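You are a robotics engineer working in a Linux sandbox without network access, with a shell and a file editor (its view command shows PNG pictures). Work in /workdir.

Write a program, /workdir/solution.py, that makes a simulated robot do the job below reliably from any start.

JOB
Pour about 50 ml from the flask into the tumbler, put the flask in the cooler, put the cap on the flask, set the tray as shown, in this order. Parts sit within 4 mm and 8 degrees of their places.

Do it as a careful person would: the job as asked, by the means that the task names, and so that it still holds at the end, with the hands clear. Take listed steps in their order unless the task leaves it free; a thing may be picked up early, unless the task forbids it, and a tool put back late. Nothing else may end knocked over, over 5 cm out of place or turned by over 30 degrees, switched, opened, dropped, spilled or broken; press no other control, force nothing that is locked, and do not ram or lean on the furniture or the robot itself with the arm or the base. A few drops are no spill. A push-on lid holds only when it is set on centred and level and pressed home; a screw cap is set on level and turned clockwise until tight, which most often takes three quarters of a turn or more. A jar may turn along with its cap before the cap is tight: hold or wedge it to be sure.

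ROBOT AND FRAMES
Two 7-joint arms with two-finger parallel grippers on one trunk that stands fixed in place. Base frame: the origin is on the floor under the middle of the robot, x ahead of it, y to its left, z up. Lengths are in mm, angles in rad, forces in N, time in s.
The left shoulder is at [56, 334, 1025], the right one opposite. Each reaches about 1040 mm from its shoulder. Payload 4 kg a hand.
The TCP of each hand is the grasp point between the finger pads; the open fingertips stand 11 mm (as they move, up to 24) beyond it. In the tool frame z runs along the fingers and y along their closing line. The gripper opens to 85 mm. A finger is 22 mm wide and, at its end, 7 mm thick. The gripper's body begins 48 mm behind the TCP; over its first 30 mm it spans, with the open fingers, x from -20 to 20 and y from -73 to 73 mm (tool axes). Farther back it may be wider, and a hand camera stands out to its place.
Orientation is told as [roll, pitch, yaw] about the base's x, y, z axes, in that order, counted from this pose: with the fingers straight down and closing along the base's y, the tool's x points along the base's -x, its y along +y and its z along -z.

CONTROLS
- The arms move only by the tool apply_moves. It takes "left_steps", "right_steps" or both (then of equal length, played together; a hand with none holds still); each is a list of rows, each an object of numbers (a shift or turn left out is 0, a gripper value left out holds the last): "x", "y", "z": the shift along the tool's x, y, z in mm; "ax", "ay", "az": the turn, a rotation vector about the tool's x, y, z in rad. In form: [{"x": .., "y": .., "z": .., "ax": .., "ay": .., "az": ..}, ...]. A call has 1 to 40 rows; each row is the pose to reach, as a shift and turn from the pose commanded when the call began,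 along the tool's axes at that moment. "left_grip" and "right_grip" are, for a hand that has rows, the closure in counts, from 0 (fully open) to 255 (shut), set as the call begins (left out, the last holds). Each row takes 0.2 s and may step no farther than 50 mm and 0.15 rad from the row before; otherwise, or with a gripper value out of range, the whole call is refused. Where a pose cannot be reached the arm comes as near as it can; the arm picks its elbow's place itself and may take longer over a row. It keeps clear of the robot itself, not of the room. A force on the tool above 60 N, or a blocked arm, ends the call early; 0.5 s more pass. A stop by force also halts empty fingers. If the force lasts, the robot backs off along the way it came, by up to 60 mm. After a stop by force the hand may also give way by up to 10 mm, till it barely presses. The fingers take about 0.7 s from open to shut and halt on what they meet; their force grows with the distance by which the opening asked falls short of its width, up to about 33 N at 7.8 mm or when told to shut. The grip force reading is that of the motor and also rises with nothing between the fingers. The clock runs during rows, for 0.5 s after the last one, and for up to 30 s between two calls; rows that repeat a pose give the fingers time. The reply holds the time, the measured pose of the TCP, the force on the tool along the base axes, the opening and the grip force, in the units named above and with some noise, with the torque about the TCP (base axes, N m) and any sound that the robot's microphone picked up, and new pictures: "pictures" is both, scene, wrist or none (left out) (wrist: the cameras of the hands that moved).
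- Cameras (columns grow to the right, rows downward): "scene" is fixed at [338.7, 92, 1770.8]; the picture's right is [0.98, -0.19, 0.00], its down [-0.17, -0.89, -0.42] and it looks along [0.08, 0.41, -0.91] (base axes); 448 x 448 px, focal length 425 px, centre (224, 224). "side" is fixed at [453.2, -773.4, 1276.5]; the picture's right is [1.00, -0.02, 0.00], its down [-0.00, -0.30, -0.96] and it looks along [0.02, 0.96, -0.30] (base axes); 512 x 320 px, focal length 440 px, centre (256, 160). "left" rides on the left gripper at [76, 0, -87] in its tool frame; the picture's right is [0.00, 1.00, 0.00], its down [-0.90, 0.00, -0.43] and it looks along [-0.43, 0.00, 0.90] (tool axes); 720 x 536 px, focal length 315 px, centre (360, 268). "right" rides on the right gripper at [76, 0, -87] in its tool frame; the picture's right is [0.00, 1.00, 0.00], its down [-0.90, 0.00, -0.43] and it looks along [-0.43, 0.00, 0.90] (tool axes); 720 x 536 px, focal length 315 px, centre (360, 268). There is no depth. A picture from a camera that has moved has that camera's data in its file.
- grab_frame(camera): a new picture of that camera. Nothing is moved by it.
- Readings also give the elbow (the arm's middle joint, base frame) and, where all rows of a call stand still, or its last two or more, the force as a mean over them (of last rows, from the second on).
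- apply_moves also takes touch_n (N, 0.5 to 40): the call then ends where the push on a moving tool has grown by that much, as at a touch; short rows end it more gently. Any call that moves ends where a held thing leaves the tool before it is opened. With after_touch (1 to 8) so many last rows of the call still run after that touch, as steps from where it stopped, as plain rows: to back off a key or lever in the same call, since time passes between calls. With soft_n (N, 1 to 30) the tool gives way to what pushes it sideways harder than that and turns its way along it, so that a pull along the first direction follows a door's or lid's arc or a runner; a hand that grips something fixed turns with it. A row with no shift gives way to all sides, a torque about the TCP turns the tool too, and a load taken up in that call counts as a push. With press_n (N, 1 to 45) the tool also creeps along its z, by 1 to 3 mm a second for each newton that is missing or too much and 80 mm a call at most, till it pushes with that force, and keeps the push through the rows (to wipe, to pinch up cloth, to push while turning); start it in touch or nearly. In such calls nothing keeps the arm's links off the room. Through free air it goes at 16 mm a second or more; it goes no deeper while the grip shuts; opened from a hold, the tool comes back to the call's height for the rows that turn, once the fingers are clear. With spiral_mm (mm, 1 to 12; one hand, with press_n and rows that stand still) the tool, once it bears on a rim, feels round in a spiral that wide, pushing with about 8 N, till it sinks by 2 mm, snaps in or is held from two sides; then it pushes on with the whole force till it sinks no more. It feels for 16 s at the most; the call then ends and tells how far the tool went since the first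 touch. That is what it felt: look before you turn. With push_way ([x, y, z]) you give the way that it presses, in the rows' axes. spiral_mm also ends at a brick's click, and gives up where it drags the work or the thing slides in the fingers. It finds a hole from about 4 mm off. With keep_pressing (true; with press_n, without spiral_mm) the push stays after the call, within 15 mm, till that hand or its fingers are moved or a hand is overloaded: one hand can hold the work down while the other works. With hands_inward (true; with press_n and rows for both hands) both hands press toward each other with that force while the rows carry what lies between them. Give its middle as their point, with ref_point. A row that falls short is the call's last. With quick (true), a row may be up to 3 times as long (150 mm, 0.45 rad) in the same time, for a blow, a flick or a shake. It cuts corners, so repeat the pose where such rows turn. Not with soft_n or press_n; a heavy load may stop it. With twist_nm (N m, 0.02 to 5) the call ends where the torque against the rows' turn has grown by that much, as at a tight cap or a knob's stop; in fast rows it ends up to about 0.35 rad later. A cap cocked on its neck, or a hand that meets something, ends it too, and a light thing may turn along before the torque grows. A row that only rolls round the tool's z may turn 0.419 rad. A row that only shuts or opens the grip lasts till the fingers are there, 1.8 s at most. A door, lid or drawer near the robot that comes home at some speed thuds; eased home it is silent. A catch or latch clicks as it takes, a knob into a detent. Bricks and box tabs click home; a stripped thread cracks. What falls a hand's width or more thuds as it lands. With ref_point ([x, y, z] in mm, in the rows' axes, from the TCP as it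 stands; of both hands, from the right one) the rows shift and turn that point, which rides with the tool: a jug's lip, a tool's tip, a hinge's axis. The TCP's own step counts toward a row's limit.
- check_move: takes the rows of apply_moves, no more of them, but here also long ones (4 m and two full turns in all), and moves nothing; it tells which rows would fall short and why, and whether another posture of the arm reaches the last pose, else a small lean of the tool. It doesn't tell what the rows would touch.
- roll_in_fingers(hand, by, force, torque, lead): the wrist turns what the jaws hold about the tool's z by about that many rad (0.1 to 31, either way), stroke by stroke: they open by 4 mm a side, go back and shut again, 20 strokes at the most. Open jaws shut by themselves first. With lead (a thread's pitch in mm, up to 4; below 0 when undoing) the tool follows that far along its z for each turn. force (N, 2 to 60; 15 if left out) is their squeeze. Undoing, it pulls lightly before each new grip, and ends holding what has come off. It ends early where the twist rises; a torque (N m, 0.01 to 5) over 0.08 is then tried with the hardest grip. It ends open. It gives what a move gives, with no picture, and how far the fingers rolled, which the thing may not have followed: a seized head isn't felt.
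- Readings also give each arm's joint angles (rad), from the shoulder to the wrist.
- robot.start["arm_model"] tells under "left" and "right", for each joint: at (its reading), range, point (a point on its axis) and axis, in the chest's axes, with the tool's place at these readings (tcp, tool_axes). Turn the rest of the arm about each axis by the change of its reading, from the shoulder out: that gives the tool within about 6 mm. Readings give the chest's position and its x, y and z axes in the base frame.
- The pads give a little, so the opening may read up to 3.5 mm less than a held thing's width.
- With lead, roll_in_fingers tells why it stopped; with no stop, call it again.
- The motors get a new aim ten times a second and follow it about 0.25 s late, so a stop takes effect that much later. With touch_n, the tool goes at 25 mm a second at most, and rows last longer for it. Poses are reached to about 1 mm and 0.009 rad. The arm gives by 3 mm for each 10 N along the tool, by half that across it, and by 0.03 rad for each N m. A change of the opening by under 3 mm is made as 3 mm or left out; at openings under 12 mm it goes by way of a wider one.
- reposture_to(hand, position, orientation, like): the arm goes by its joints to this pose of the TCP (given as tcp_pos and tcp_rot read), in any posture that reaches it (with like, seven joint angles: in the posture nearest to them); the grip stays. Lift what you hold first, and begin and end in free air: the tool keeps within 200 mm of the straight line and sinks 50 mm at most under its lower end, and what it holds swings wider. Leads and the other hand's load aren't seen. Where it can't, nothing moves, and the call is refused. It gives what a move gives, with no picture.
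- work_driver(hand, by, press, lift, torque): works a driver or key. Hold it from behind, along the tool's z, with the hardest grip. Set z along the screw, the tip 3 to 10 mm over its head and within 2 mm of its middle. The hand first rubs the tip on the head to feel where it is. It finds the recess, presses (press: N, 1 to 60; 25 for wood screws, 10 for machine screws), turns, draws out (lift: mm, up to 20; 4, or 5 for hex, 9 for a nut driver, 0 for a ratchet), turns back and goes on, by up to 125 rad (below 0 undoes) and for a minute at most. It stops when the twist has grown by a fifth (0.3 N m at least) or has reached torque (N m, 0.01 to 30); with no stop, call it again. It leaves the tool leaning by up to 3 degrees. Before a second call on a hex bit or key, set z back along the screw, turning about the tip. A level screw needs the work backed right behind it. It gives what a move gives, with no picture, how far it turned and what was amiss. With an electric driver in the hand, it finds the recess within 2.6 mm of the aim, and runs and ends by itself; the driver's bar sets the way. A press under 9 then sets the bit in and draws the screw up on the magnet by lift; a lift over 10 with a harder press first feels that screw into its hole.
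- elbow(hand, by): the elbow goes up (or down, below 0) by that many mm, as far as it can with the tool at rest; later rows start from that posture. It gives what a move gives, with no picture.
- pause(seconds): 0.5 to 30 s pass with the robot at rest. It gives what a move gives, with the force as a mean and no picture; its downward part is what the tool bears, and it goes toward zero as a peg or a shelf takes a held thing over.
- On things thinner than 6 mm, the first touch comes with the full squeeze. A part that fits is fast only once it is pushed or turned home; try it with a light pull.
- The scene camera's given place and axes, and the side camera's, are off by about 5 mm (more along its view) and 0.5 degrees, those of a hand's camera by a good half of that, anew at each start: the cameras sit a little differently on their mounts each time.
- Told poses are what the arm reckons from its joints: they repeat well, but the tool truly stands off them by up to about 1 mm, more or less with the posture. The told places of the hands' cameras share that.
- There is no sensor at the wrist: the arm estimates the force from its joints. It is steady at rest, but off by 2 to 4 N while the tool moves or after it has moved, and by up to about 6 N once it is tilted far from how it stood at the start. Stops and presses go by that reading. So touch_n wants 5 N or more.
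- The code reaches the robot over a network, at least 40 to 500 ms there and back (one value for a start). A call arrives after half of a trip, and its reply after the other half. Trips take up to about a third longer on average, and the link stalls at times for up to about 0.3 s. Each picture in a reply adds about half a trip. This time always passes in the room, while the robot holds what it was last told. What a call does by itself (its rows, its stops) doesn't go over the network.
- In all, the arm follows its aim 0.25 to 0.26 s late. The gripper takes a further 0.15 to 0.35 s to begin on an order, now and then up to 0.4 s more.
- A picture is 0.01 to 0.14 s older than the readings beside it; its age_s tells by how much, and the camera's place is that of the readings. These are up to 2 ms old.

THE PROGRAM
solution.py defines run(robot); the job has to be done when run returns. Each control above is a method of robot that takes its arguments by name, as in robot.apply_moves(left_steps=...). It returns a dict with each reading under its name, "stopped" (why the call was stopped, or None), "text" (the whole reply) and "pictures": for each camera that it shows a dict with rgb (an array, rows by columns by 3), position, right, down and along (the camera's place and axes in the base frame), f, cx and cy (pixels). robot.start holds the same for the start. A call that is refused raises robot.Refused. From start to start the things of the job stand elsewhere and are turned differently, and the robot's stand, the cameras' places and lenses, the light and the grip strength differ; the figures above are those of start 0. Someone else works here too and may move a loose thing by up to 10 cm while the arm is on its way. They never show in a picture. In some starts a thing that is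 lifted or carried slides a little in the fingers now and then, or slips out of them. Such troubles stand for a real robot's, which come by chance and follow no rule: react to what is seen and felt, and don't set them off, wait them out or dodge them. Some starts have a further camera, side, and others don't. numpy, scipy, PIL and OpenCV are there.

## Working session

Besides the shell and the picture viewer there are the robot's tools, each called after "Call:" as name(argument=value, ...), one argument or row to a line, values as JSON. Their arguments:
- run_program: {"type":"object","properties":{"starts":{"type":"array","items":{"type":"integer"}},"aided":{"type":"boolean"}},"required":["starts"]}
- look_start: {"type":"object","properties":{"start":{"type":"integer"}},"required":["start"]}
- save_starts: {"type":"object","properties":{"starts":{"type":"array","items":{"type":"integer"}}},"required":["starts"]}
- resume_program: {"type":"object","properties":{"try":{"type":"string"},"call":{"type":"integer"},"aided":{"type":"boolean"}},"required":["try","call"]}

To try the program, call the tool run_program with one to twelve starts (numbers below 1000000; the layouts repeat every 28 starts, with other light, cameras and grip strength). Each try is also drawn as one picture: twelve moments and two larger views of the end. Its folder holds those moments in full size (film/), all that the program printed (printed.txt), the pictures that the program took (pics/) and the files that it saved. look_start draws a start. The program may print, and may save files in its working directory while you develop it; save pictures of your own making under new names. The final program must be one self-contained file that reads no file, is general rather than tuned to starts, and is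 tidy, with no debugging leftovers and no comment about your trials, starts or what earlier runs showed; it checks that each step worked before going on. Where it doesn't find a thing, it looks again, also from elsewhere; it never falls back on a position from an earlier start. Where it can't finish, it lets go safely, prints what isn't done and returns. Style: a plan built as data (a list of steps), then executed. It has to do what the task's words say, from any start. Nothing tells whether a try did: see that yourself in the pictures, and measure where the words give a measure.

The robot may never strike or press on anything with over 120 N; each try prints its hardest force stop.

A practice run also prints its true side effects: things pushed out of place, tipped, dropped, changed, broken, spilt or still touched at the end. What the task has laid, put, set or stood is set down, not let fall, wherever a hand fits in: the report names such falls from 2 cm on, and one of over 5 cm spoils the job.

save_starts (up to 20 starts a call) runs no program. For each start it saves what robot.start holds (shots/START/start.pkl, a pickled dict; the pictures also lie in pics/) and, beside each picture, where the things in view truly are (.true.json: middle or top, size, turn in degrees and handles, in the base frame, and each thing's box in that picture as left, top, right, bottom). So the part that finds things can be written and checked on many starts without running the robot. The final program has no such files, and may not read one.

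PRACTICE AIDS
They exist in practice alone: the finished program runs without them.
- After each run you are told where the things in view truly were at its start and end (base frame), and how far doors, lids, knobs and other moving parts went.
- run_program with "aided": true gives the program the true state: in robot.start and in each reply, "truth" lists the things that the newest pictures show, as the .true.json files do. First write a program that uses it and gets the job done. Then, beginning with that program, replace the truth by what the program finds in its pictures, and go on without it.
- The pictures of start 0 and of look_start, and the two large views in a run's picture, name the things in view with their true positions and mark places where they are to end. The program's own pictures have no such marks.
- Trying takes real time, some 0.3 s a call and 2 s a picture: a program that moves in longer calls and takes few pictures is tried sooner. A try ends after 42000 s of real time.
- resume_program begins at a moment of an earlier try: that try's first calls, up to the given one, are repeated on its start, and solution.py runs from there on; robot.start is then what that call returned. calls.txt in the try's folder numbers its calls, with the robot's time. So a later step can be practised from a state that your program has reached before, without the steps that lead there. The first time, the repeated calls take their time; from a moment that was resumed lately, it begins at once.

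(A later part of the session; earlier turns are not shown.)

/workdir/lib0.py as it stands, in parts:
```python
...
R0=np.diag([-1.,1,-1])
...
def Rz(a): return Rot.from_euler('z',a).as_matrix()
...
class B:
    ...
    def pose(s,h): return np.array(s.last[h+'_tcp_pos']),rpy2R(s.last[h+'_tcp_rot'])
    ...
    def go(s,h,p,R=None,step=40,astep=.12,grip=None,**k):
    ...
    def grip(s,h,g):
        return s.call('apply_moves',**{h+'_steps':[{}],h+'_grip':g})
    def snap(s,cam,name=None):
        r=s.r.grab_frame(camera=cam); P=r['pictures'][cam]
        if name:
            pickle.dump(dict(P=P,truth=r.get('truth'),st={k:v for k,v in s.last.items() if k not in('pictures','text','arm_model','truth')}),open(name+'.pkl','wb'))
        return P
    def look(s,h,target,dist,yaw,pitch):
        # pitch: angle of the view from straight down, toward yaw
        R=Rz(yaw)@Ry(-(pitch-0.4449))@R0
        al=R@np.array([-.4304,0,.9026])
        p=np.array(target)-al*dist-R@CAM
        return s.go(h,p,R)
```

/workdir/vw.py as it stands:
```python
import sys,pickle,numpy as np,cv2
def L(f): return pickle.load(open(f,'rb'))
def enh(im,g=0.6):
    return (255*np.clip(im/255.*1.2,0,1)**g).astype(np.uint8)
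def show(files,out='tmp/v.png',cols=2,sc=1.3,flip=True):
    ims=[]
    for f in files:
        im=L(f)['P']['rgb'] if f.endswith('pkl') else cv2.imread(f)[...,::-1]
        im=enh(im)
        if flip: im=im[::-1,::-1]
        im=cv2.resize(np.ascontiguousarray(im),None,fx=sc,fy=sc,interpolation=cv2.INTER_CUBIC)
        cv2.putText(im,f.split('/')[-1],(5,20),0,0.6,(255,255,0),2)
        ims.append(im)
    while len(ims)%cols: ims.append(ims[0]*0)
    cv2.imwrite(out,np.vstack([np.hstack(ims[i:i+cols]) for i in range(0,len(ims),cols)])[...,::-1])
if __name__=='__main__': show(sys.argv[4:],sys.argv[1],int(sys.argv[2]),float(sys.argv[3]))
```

View /workdir/tmp/v.png

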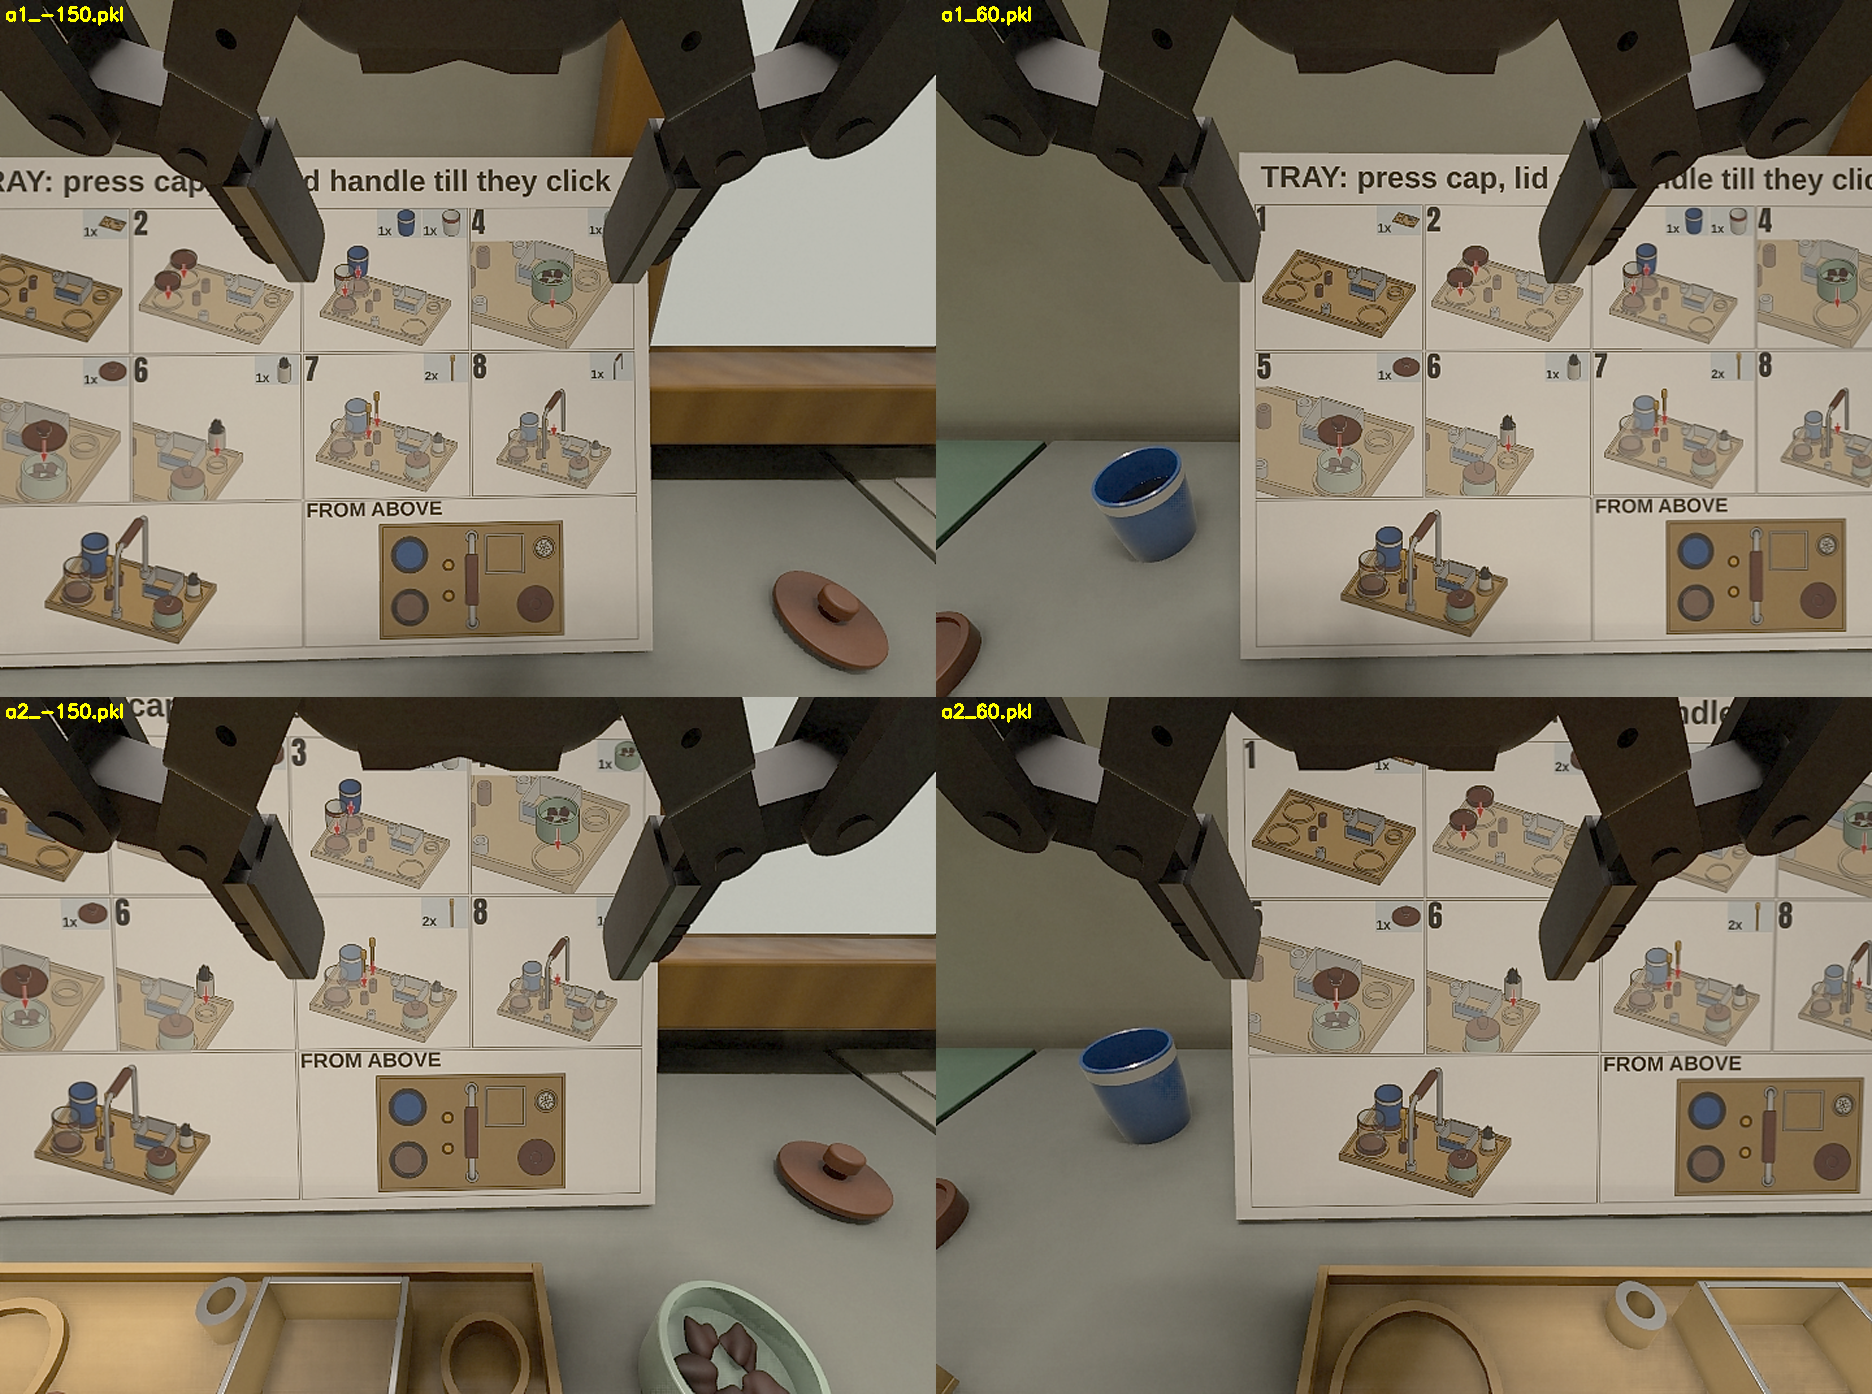

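View /workdir/tmp/v2.png

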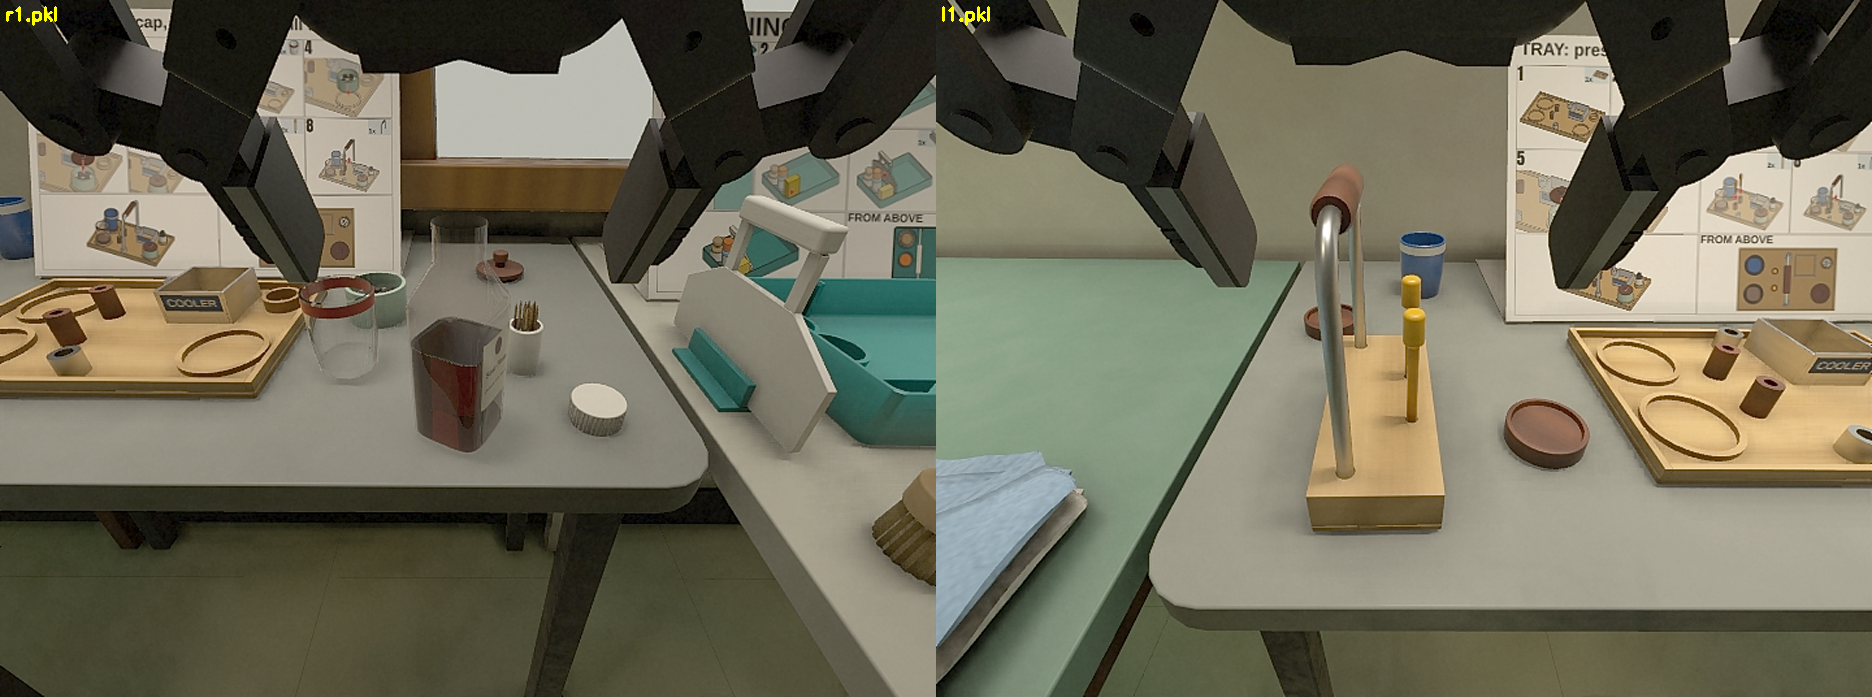

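```bash
cd /workdir; cat > ex2.py <<'E'
def run(robot):
    b=B(robot)
    h='right'
    b.go(h,[480,-200,1100])
    i=0
    for (tg,d,yaw,pit) in [([660,-45,750],290,0,0.45),([640,-80,750],270,0.9,0.5),([640,-80,750],290,1.7,0.6),([620,-60,750],270,-0.8,0.5),([680,-110,750],220,0.3,0.6),([640,0,750],230,0.3,0.7)]:
        b.look(h,tg,d,yaw,pit); b.snap(h,f'tr{i}'); i+=1
    b.go(h,[520,-300,1050],R0)
    i=0
    for (tg,d,yaw,pit) in [([560,-338,800],260,0,0.45),([570,-338,810],250,0.9,0.8),([556,-338,830],235,-0.5,1.2),([556,-338,830],235,0.3,1.35),([628,-246,790],200,0.5,1.1),([628,-246,790],200,0.5,0.5),([713,-255,760],210,0.3,0.6),([820,-383,760],200,0,0.9),([600,-410,770],200,-0.3,0.6)]:
        p,R=b.pose(h); b.go(h,[p[0],p[1],max(p[2],930)])
        r=b.look(h,tg,d,yaw,pit); b.snap(h,f'ob{i}'); i+=1
    b.go(h,[500,-350,1050],R0)
    h='left'
    i=0
    b.go(h,[480,200,1100])
    for (tg,d,yaw,pit) in [([660,-20,750],290,0,0.45),([640,0,750],270,-0.9,0.5),([640,0,750],290,-1.7,0.6),([620,20,750],270,0.6,0.5)]:
        b.look(h,tg,d,yaw,pit); b.snap(h,f'tl{i}'); i+=1
    i=0
    for (tg,d,yaw,pit) in [([622,163,750],200,0,0.6),([632,290,860],260,1.0,0.9),([632,290,860],300,0,0.6),([632,290,860],280,-1.2,0.9),([877,244,790],220,0,0.9)]:
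        p,R=b.pose(h); b.go(h,[p[0],p[1],max(p[2],1000)])
        b.look(h,tg,d,yaw,pit); b.snap(h,f'ol{i}'); i+=1
    b.go(h,[450,300,1100],R0)
    b.go('right',[450,-100,1000],R0)
    b.look(h,[420,-100,1080],380,-np.pi/2,1.5); b.snap(h,'g0')
    b.go('right',[450,-100,1000],Rz(np.pi/2)@R0); b.snap(h,'g1')
    b.grip('right',120); b.snap(h,'g2'); b.snap('right','g2r')
    r=b.grip('right',255); b.snap(h,'g3'); b.snap('right','g3r')
    print(r['text'])
    for g in (230,200,170,140,110,80,50,20,0):
        r=b.grip('right',g); print(g,r['right_grip_width'],r['right_grip_force'])
    print(robot.check_move(right_steps=[dict(z=10),dict(x=-600),dict(az=3.)]))
E
cat lib0.py ex2.py > solution.py
```

```text
(no output)
```

Call:
run_program(
  starts=[6],
  aided=true,
)

```text
start 6: the program ran to its end; ended at 131 s after 88 calls; force stops 0; side effects: none; picture: runs/004_start6/film.png
truly, at the start (base frame, mm): flask middle [556.0, -338.0, 809.0], turned -29.0 degrees; tumbler middle [628.0, -246.0, 774.0], turned -86.0 degrees; cooler top [710.0, -97.0, 748.0], turned 90.0 degrees; bamboo drinks tray middle [670.0, -45.0, 760.0], turned -90.0 degrees; wooden saucer middle [784.0, 342.0, 748.0], turned 72.0 degrees; wooden saucer middle [622.0, 163.0, 748.0], turned 46.0 degrees; blue tea cup middle [877.0, 244.0, 774.0], turned 139.0 degrees; drink stirrer middle [609.0, 261.0, 799.0], turned -89.0 degrees; drink stirrer middle [657.0, 262.0, 799.0], turned -89.0 degrees; smoked plum pot middle [713.0, -255.0, 758.0], turned 93.0 degrees; toothpick pot middle [626.0, -388.0, 769.0], turned -37.0 degrees; wooden pot lid middle [820.0, -383.0, 755.0], turned 74.0 degrees; carrying handle middle [632.0, 302.0, 833.0], turned -89.0 degrees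; folded blue t-shirt middle [485.0, 536.0, 770.0], turned -89.0 degrees; folded white t-shirt middle [491.0, 542.0, 750.0], turned -91.0 degrees; pink t-shirt middle [495.0, 807.0, 770.0], its own corners (two of the hem, then the upper outer ends) [[441.0, 791.0, 741.0], [453.0, 853.0, 741.0], [477.0, 903.0, 741.0], [539.0, 790.0, 741.0]], the middle of its top edge [483.0, 858.0, 773.0], 21% lying open
truly, at the end (base frame, mm): flask middle [556.0, -337.0, 809.0], turned -29.0 degrees; tumbler middle [628.0, -246.0, 774.0], turned -86.0 degrees; cooler top [710.0, -97.0, 748.0], turned 90.0 degrees; bamboo drinks tray middle [670.0, -45.0, 760.0], turned -90.0 degrees; wooden saucer middle [784.0, 342.0, 748.0], turned 72.0 degrees; wooden saucer middle [622.0, 163.0, 748.0], turned 46.0 degrees; blue tea cup middle [877.0, 244.0, 774.0], turned 139.0 degrees; drink stirrer middle [609.0, 261.0, 799.0], turned -89.0 degrees; drink stirrer middle [657.0, 262.0, 799.0], turned -89.0 degrees; smoked plum pot middle [713.0, -255.0, 758.0], turned 93.0 degrees; toothpick pot middle [626.0, -388.0, 769.0], turned -37.0 degrees; wooden pot lid middle [820.0, -383.0, 755.0], turned 74.0 degrees; carrying handle middle [632.0, 302.0, 833.0], turned -89.0 degrees; cap middle [564.0, -432.0, 748.0], turned 85.0 degrees; drilled block middle [632.0, 284.0, 756.0], turned 1.0 degrees
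.0
0 84.9 0.1
{'stopped': None, 'text': 'right hand would fall short: row 2, 3 (row 2: joint 6, 7 at its end (1 is at the shoulder); short by 497.0 mm and 0.0 rad; another posture of the arm reaches the last pose)', 'right hand would fall short': 'row 2, 3 (row 2: joint 6, 7 at its end (1 is at the shoulder); short by 497.0 mm and 0.0 rad; another posture of the arm reaches the last pose)', 'truth': [{'name': 'flask', 'centre': [556.0, -337.0, 809.0], 'size': [50.0, 50.0, 138.0], 'yaw': -29.0, 'tilt': 0, 'foot_top_z': [740.0, 878.0]}, {'name': 'tumbler', 'centre': [628.0, -246.0, 774.0], 'size': [54.0, 53.0, 68.0], 'yaw': -86.0, 'tilt': 0, 'foot_top_z': [740.0, 808.0]}, {'name': 'cooler', 'top': [710.0, -97.0, 748.0], 'size': [56.0, 56.0], 'yaw': 90.0}, {'name': 'bamboo drinks tray', 'centre': [670.0, -45.0, 760.0], 'size': [290.0, 180.0, 40.0], 'yaw': -90.0, 'tilt': 0, 'foot_top_z': [740.0, 780.0]}, {'name': 'wooden saucer', 'centre': [784.0, 342.0, 748.0], 'size': [58.0, 58.0, 16.0], 'yaw': 72.0, 'tilt': 0, 'foot_top_z': [740.0, 756.0]}, {'name': 'wooden saucer', 'centre': [622.0, 163.0, 748.0], 'size': [58.0, 58.0, 16.0], 'yaw': 46.0, 'tilt': 0, 'foot_top_z': [740.0, 756.0]}, {'name': 'blue tea cup', 'centre': [877.0, 244.0, 774.0], 'size': [54.0, 53.0, 68.0], 'yaw': 139.0, 'tilt': 0, 'foot_top_z': [740.0, 808.0]}, {'name': 'drink stirrer', 'centre': [609.0, 261.0, 799.0], 'size': [13.0, 13.0, 108.0], 'yaw': -89.0, 'tilt': 0, 'foot_top_z': [745.0, 853.0]}, {'name': 'drink stirrer', 'centre': [657.0, 262.0, 799.0], 'size': [13.0, 13.0, 108.0], 'yaw': -89.0, 'tilt': 0, 'foot_top_z': [745.0, 853.0]}, {'name': 'smoked plum pot', 'centre': [713.0, -255.0, 758.0], 'size': [58.0, 58.0, 36.0], 'yaw': 93.0, 'tilt': 0, 'foot_top_z': [740.0, 776.0]}, {'name': 'toothpick pot', 'centre':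 [626.0, -388.0, 769.0], 'size': [28.0, 28.0, 58.0], 'yaw': -37.0, 'tilt': 0, 'foot_top_z': [740.0, 798.0]}, {'name': 'wooden pot lid', 'centre': [820.0, -383.0, 755.0], 'size': [58.0, 58.0, 30.0], 'yaw': 74.0, 'tilt': 0, 'foot_top_z': [740.0, 771.0]}, {'name': 'carrying handle', 'centre': [632.0, 302.0, 833.0], 'size': [21.0, 149.0, 176.0], 'yaw': -89.0, 'tilt': 0, 'foot_top_z': [745.0, 920.0]}, {'name': 'cap', 'centre': [564.0, -432.0, 748.0], 'size': [37.0, 37.0, 17.0], 'yaw': 85.0, 'tilt': 0, 'foot_top_z': [740.0, 757.0]}, {'name': 'drilled block', 'centre': [632.0, 284.0, 756.0], 'size': [170.0, 76.0, 32.0], 'yaw': 1.0, 'tilt': 0, 'foot_top_z': [740.0, 772.0]}], 'pictures': {}}
```

```bash
cd /workdir; R=runs/004_start6; grep -v "^[lr].*_\|chest" $R/printed.txt | cut -c1-200; python3 vw.py tmp/v.png 2 1.2 $R/ob1.pkl $R/ob2.pkl $R/ob3.pkl $R/ob4.pkl;  python3 vw.py tmp/v2.png 2 1.2 $R/g0.pkl $R/g1.pkl $R/g2.pkl $R/g3r.pkl
```

```text
short by 45.4 right [ 650. -155.  915.]
short by 70.4 right [ 447. -372.  887.]
short by 58.6 left [610. -20. 925.]
short by 25.5 left [580.  -8. 904.]
short by 84.2 left [ 596.   12. 1000.]
short by 24.8 left [580. 208. 977.]
time_s: 117.1
right joints allow a turn about the tool's z of: [6.283, 0.0]
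230 8.1 0.0
200 17.9 0.2
170 28.1 0.1
140 38.9 0.1
110 48.8 0.0
80 58.9 0.2
50 68.8 0.1
20 78.9 0.0
0 84.9 0.1
{'stopped': None, 'text': 'right hand would fall short: row 2, 3 (row 2: joint 6, 7 at its end (1 is at the shoulder); short by 497.0 mm and 0.0 rad; another posture of the arm reaches the last pose)'
```

View /workdir/tmp/v.png

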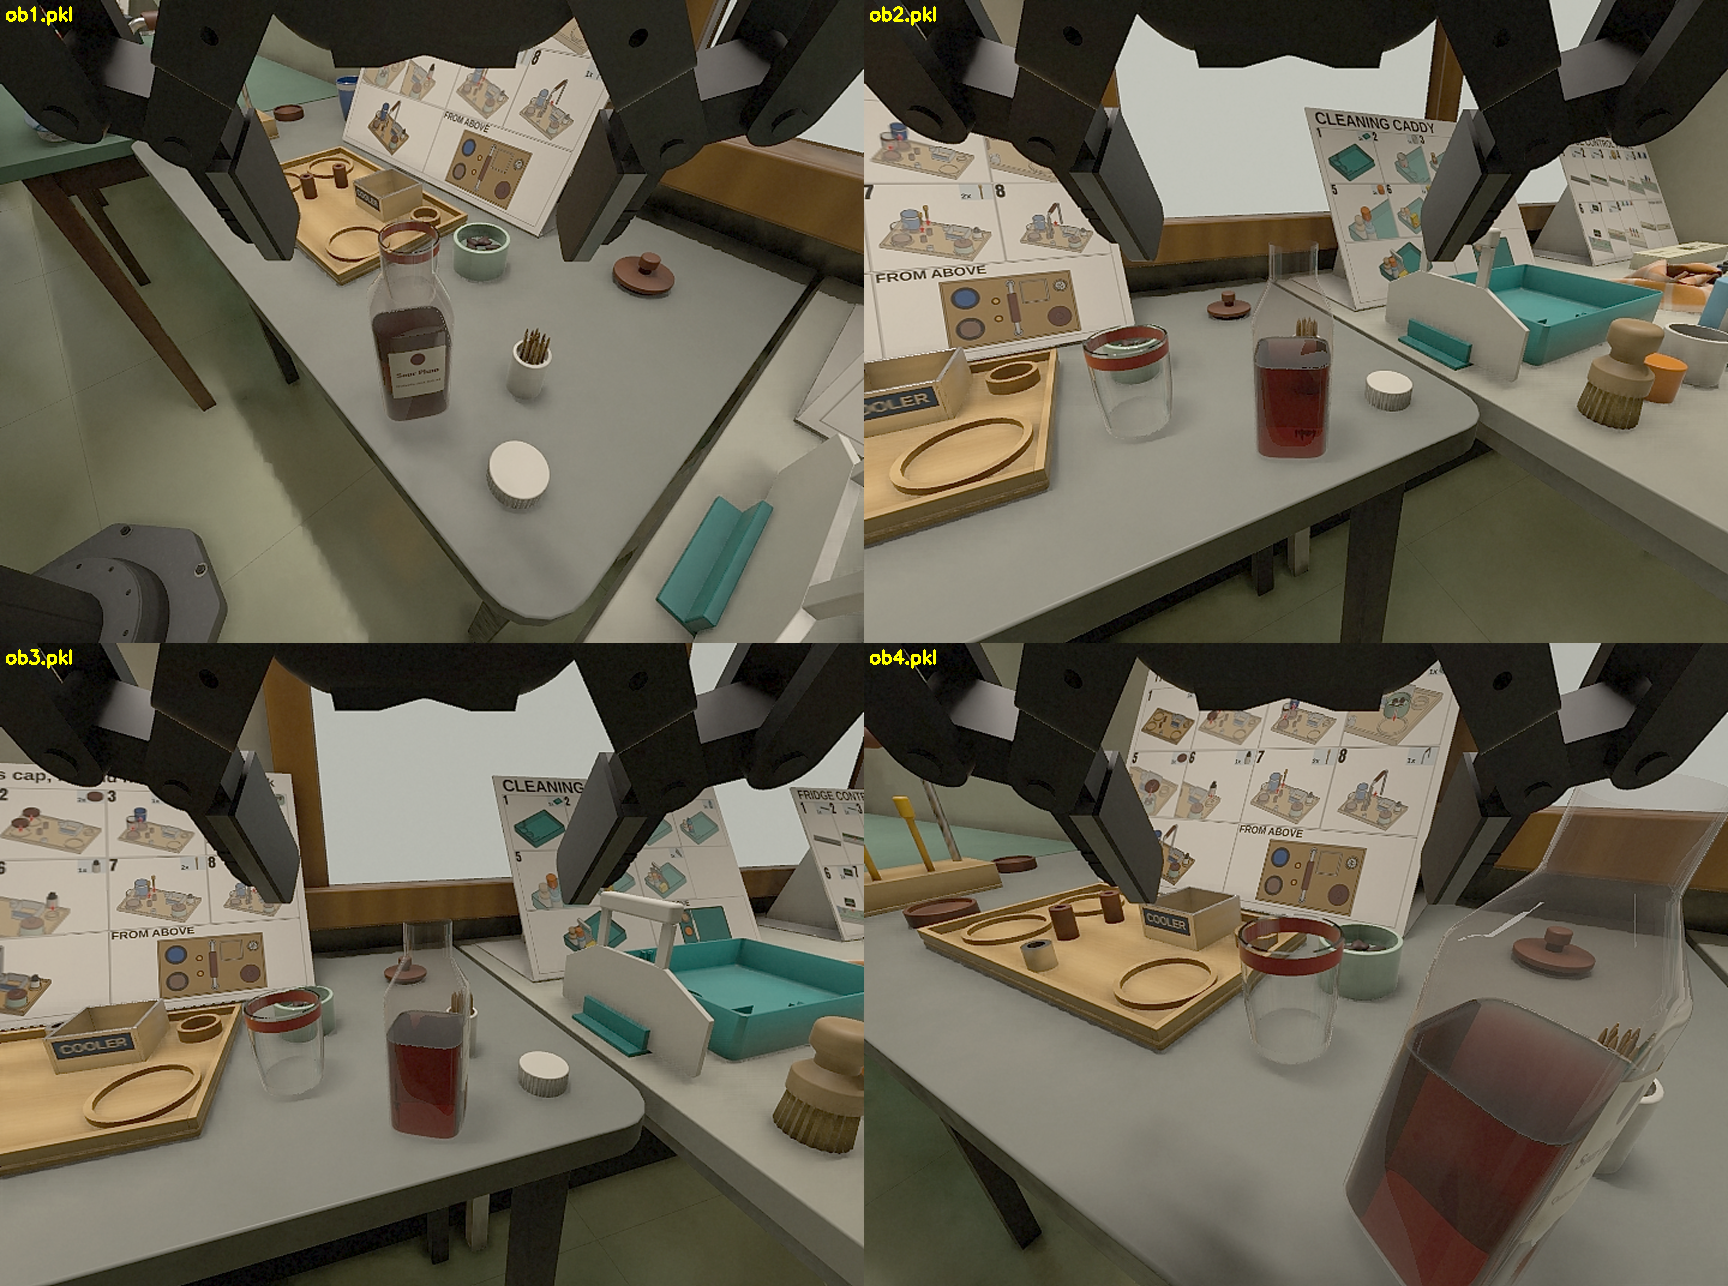

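View /workdir/tmp/v2.png

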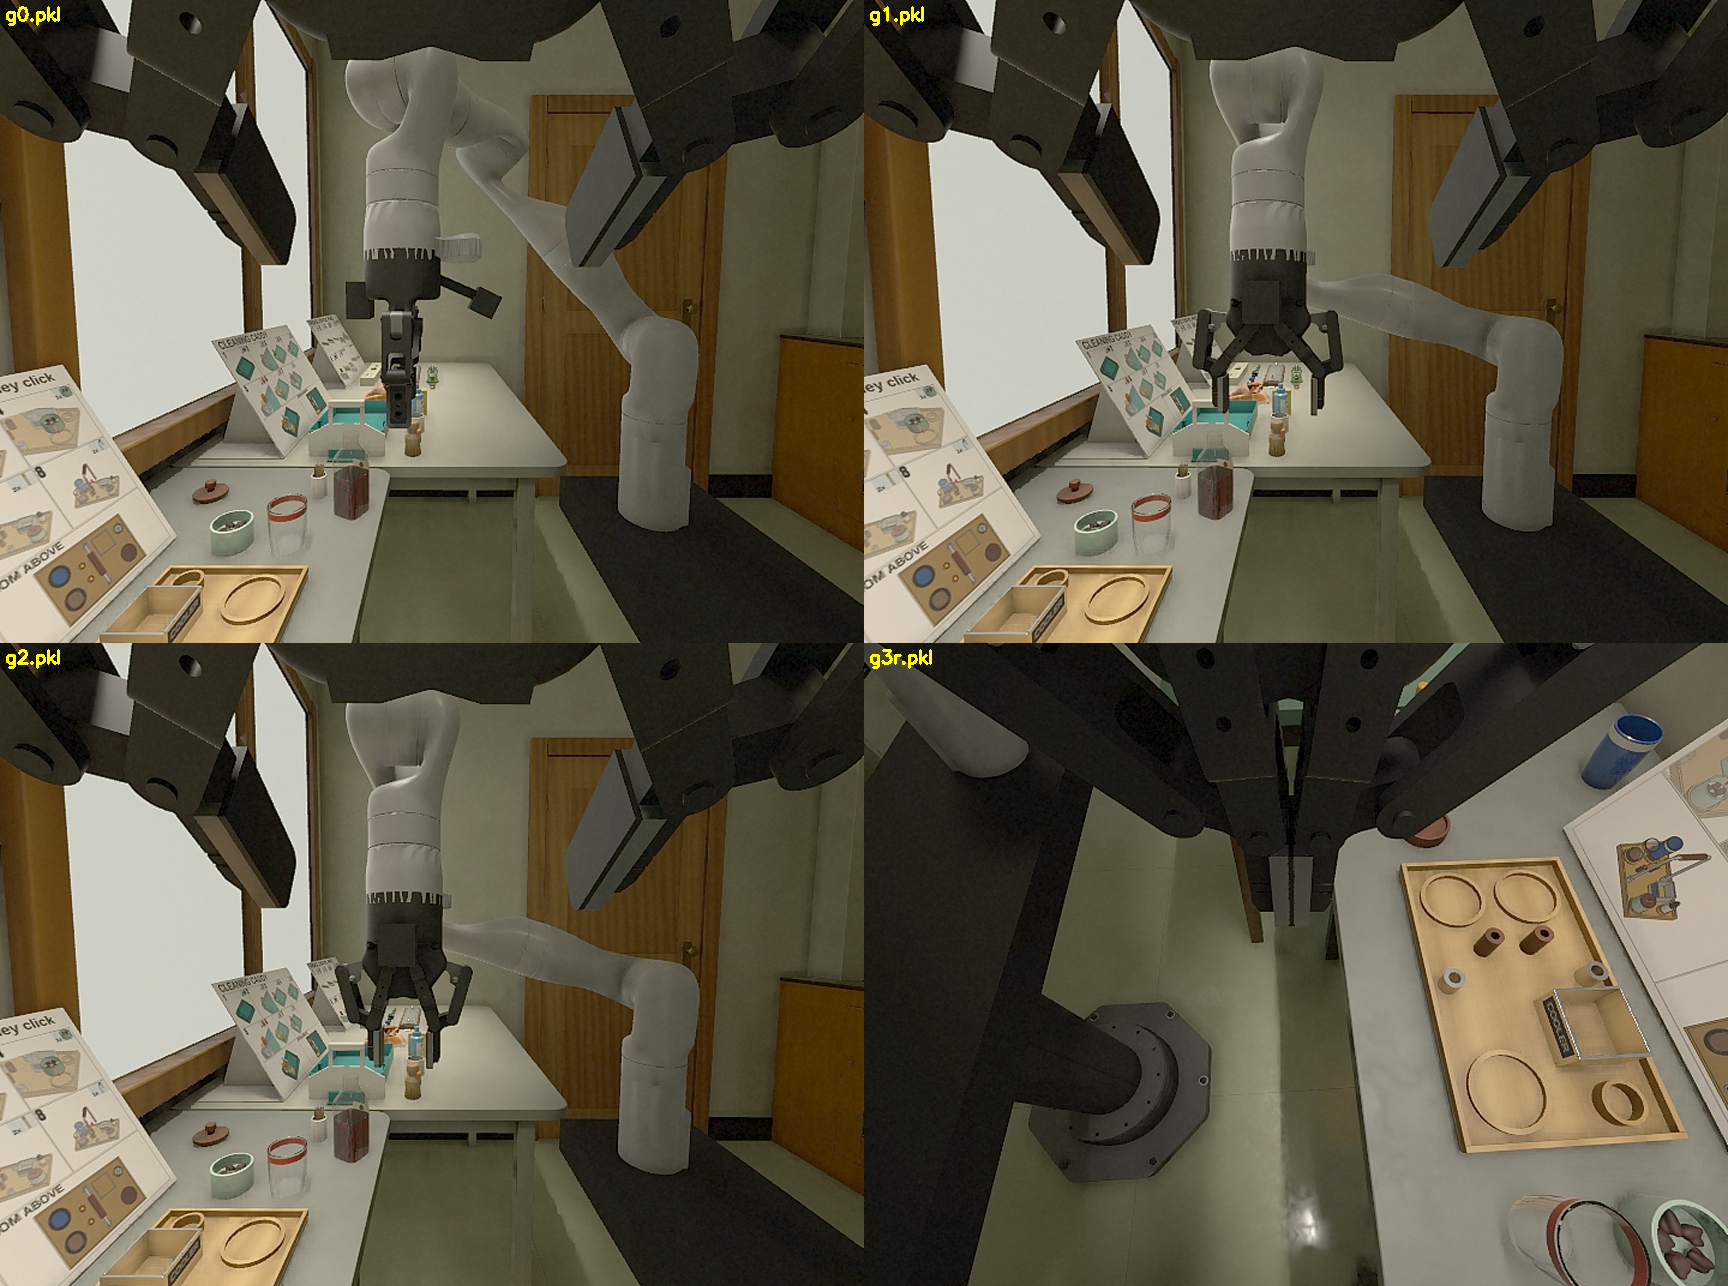

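```bash
cd /workdir; cat > meas.py <<'E'
from vw import *
from lib0 import *
def camR(P): return np.array([P['right'],P['down'],P['along']],float)
def proj(P,X):
    c=(np.asarray(X)-P['position'])@camR(P).T
    return np.stack([P['cx']+P['f']*c[...,0]/c[...,2],P['cy']+P['f']*c[...,1]/c[...,2]],-1)
def rect(P,o,ex,ey,xr,yr,sc=4,grid=10,e=True):
    xs=np.arange(xr[0],xr[1],1/sc); ys=np.arange(yr[1],yr[0],-1/sc)
    X=np.array(o)+xs[None,:,None]*np.array(ex)+ys[:,None,None]*np.array(ey)
    uv=(proj(P,X)-.5).astype(np.float32)
    im=cv2.remap(enh(P['rgb']) if e else P['rgb'],uv[...,0],uv[...,1],cv2.INTER_CUBIC)
    ov=im.copy()
    if grid:
      for g in range(int(np.ceil(xr[0]/grid))*grid,xr[1],grid):
        x=int(round((g-xr[0])*sc)); cv2.line(ov,(x,0),(x,len(ys)),(0,255,255) if g%(5*grid) else (255,0,255),1)
      for g in range(int(np.ceil(yr[0]/grid))*grid,yr[1],grid):
        y=int(round((yr[1]-g)*sc)); cv2.line(ov,(0,y),(len(xs),y),(0,255,255) if g%(5*grid) else (255,0,255),1)
      im=cv2.addWeighted(im,.75,ov,.25,0)
      for g in range(int(np.ceil(xr[0]/(2*grid)))*2*grid,xr[1],2*grid): cv2.putText(im,str(g),(int((g-xr[0])*sc),12),0,.4,(255,255,0),1)
      for g in range(int(np.ceil(yr[0]/(2*grid)))*2*grid,yr[1],2*grid): cv2.putText(im,str(g),(0,int((yr[1]-g)*sc)),0,.4,(255,255,0),1)
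    return im
def save(ims,out='tmp/v.png'):
    h=max(i.shape[0] for i in ims)
    cv2.imwrite(out,np.hstack([np.pad(i,((0,h-i.shape[0]),(0,4),(0,0))) for i in ims])[...,::-1])
def side(P,c,xr,yr,sc=4):
    d=np.array(c[:2])-P['position'][:2]; d/=np.linalg.norm(d)
    return rect(P,c,[d[1],-d[0],0],[0,0,1],xr,yr,sc)
E
python3 -c "
from meas import *
R='runs/004_start6/'
ims=[]
for n in ('g0','g1','g2'):
    d=L(R+n+'.pkl'); print(d['st']['right_tcp_pos'],d['st']['right_tcp_rot'],d['st']['right_grip_width'])
    ims.append(rect(d['P'],d['st']['right_tcp_pos'],[-1,0,0],[0,0,1],(-90,120),(-40,260),2.8))
save(ims)
save([side(L(R+'ob2.pkl')['P'],[556,-337.5,740],(-45,45),(-20,150),5),side(L(R+'ob3.pkl')['P'],[556,-337.5,740],(-45,45),(-20,150),5),side(L(R+'ob3.pkl')['P'],[628,-246,740],(-45,45),(-20,90),5),side(L(R+'ob4.pkl')['P'],[628,-246,740],(-45,45),(-20,90),5)],'tmp/v2.png')
"
```

```text
[449.4, -101.3, 1000.4] [-0.002, -0.002, 0.0] 85.1
[448.2, -100.4, 999.3] [-0.003, -0.004, 1.513] 85.1
[448.2, -100.3, 999.5] [-0.004, -0.002, 1.511] 45.3
```

View /workdir/tmp/v.png

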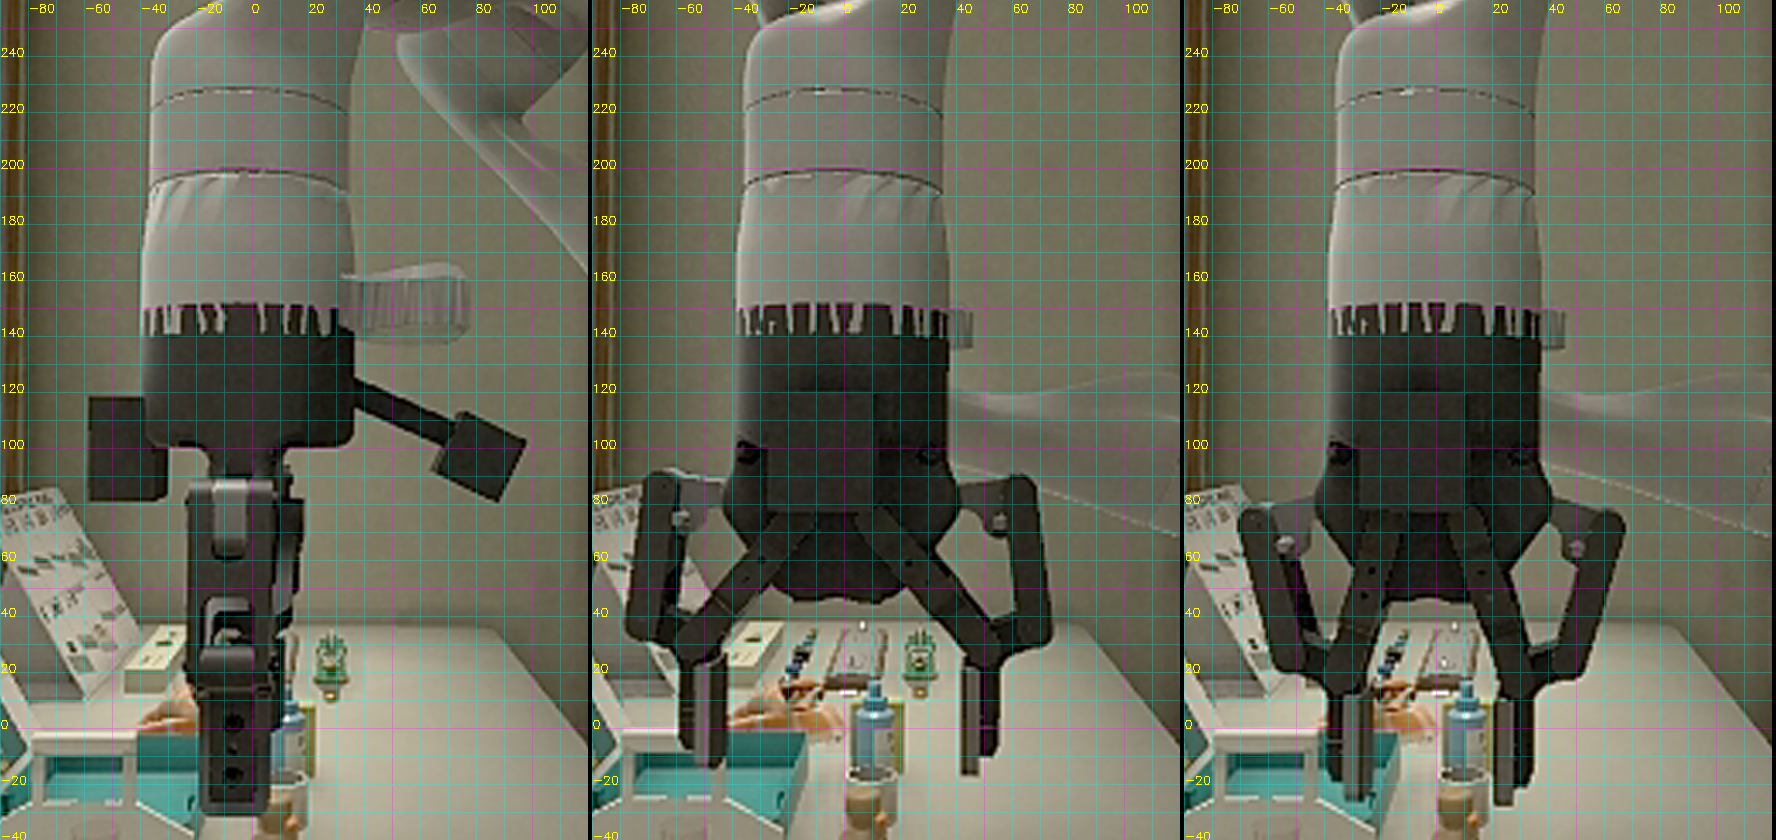

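View /workdir/tmp/v2.png

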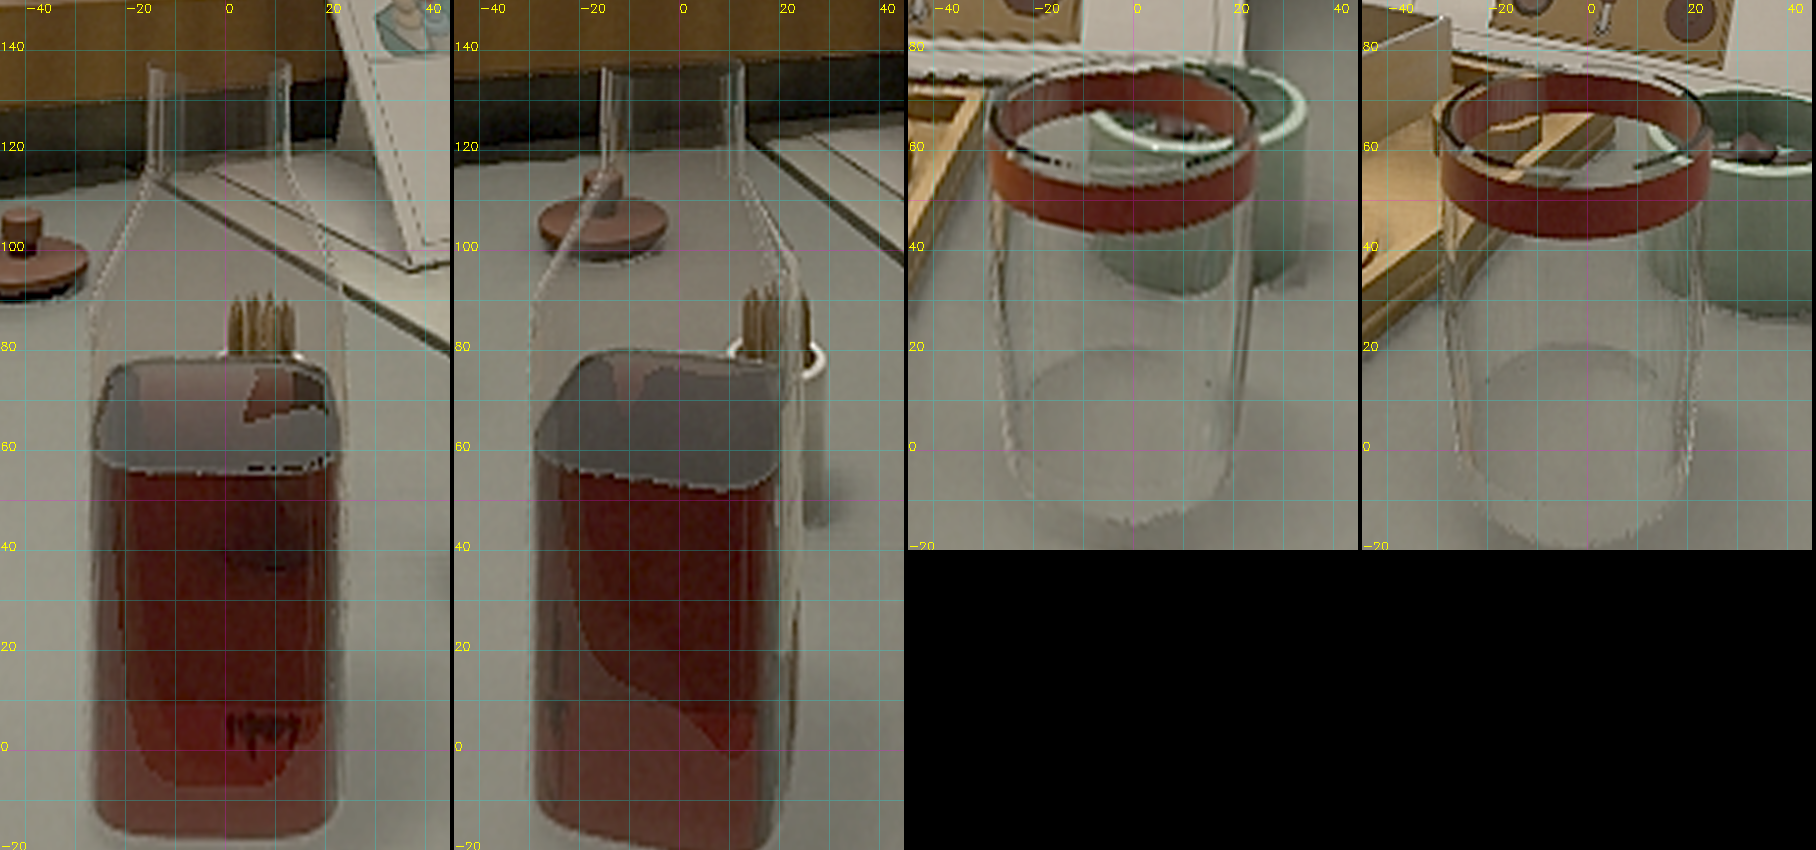

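```bash
cd /workdir; python3 -c "
from meas import *
R='runs/004_start6/'
P=L(R+'tr0.pkl')['P']
save([rect(P,[670,-45,752],[0,-1,0],[1,0,0],(-155,155),(-100,110),5)])
ims=[side(L(R+'ob2.pkl')['P'],[564,-432,740],(-30,30),(-15,50),6),side(L(R+'ob8.pkl')['P'],[626,-388,740],(-25,25),(-15,85),6),side(L(R+'ob7.pkl')['P'],[820,-383,740],(-40,40),(-25,50),6),side(L(R+'ob6.pkl')['P'],[713,-255,740],(-40,40),(-35,75),6)]
save(ims,'tmp/v2.png')
"; R=runs/004_start6; python3 vw.py tmp/v3.png 2 1.2 $R/ol1.pkl $R/ol2.pkl $R/ol3.pkl $R/ol0.pkl
```

```text
(no output)
```

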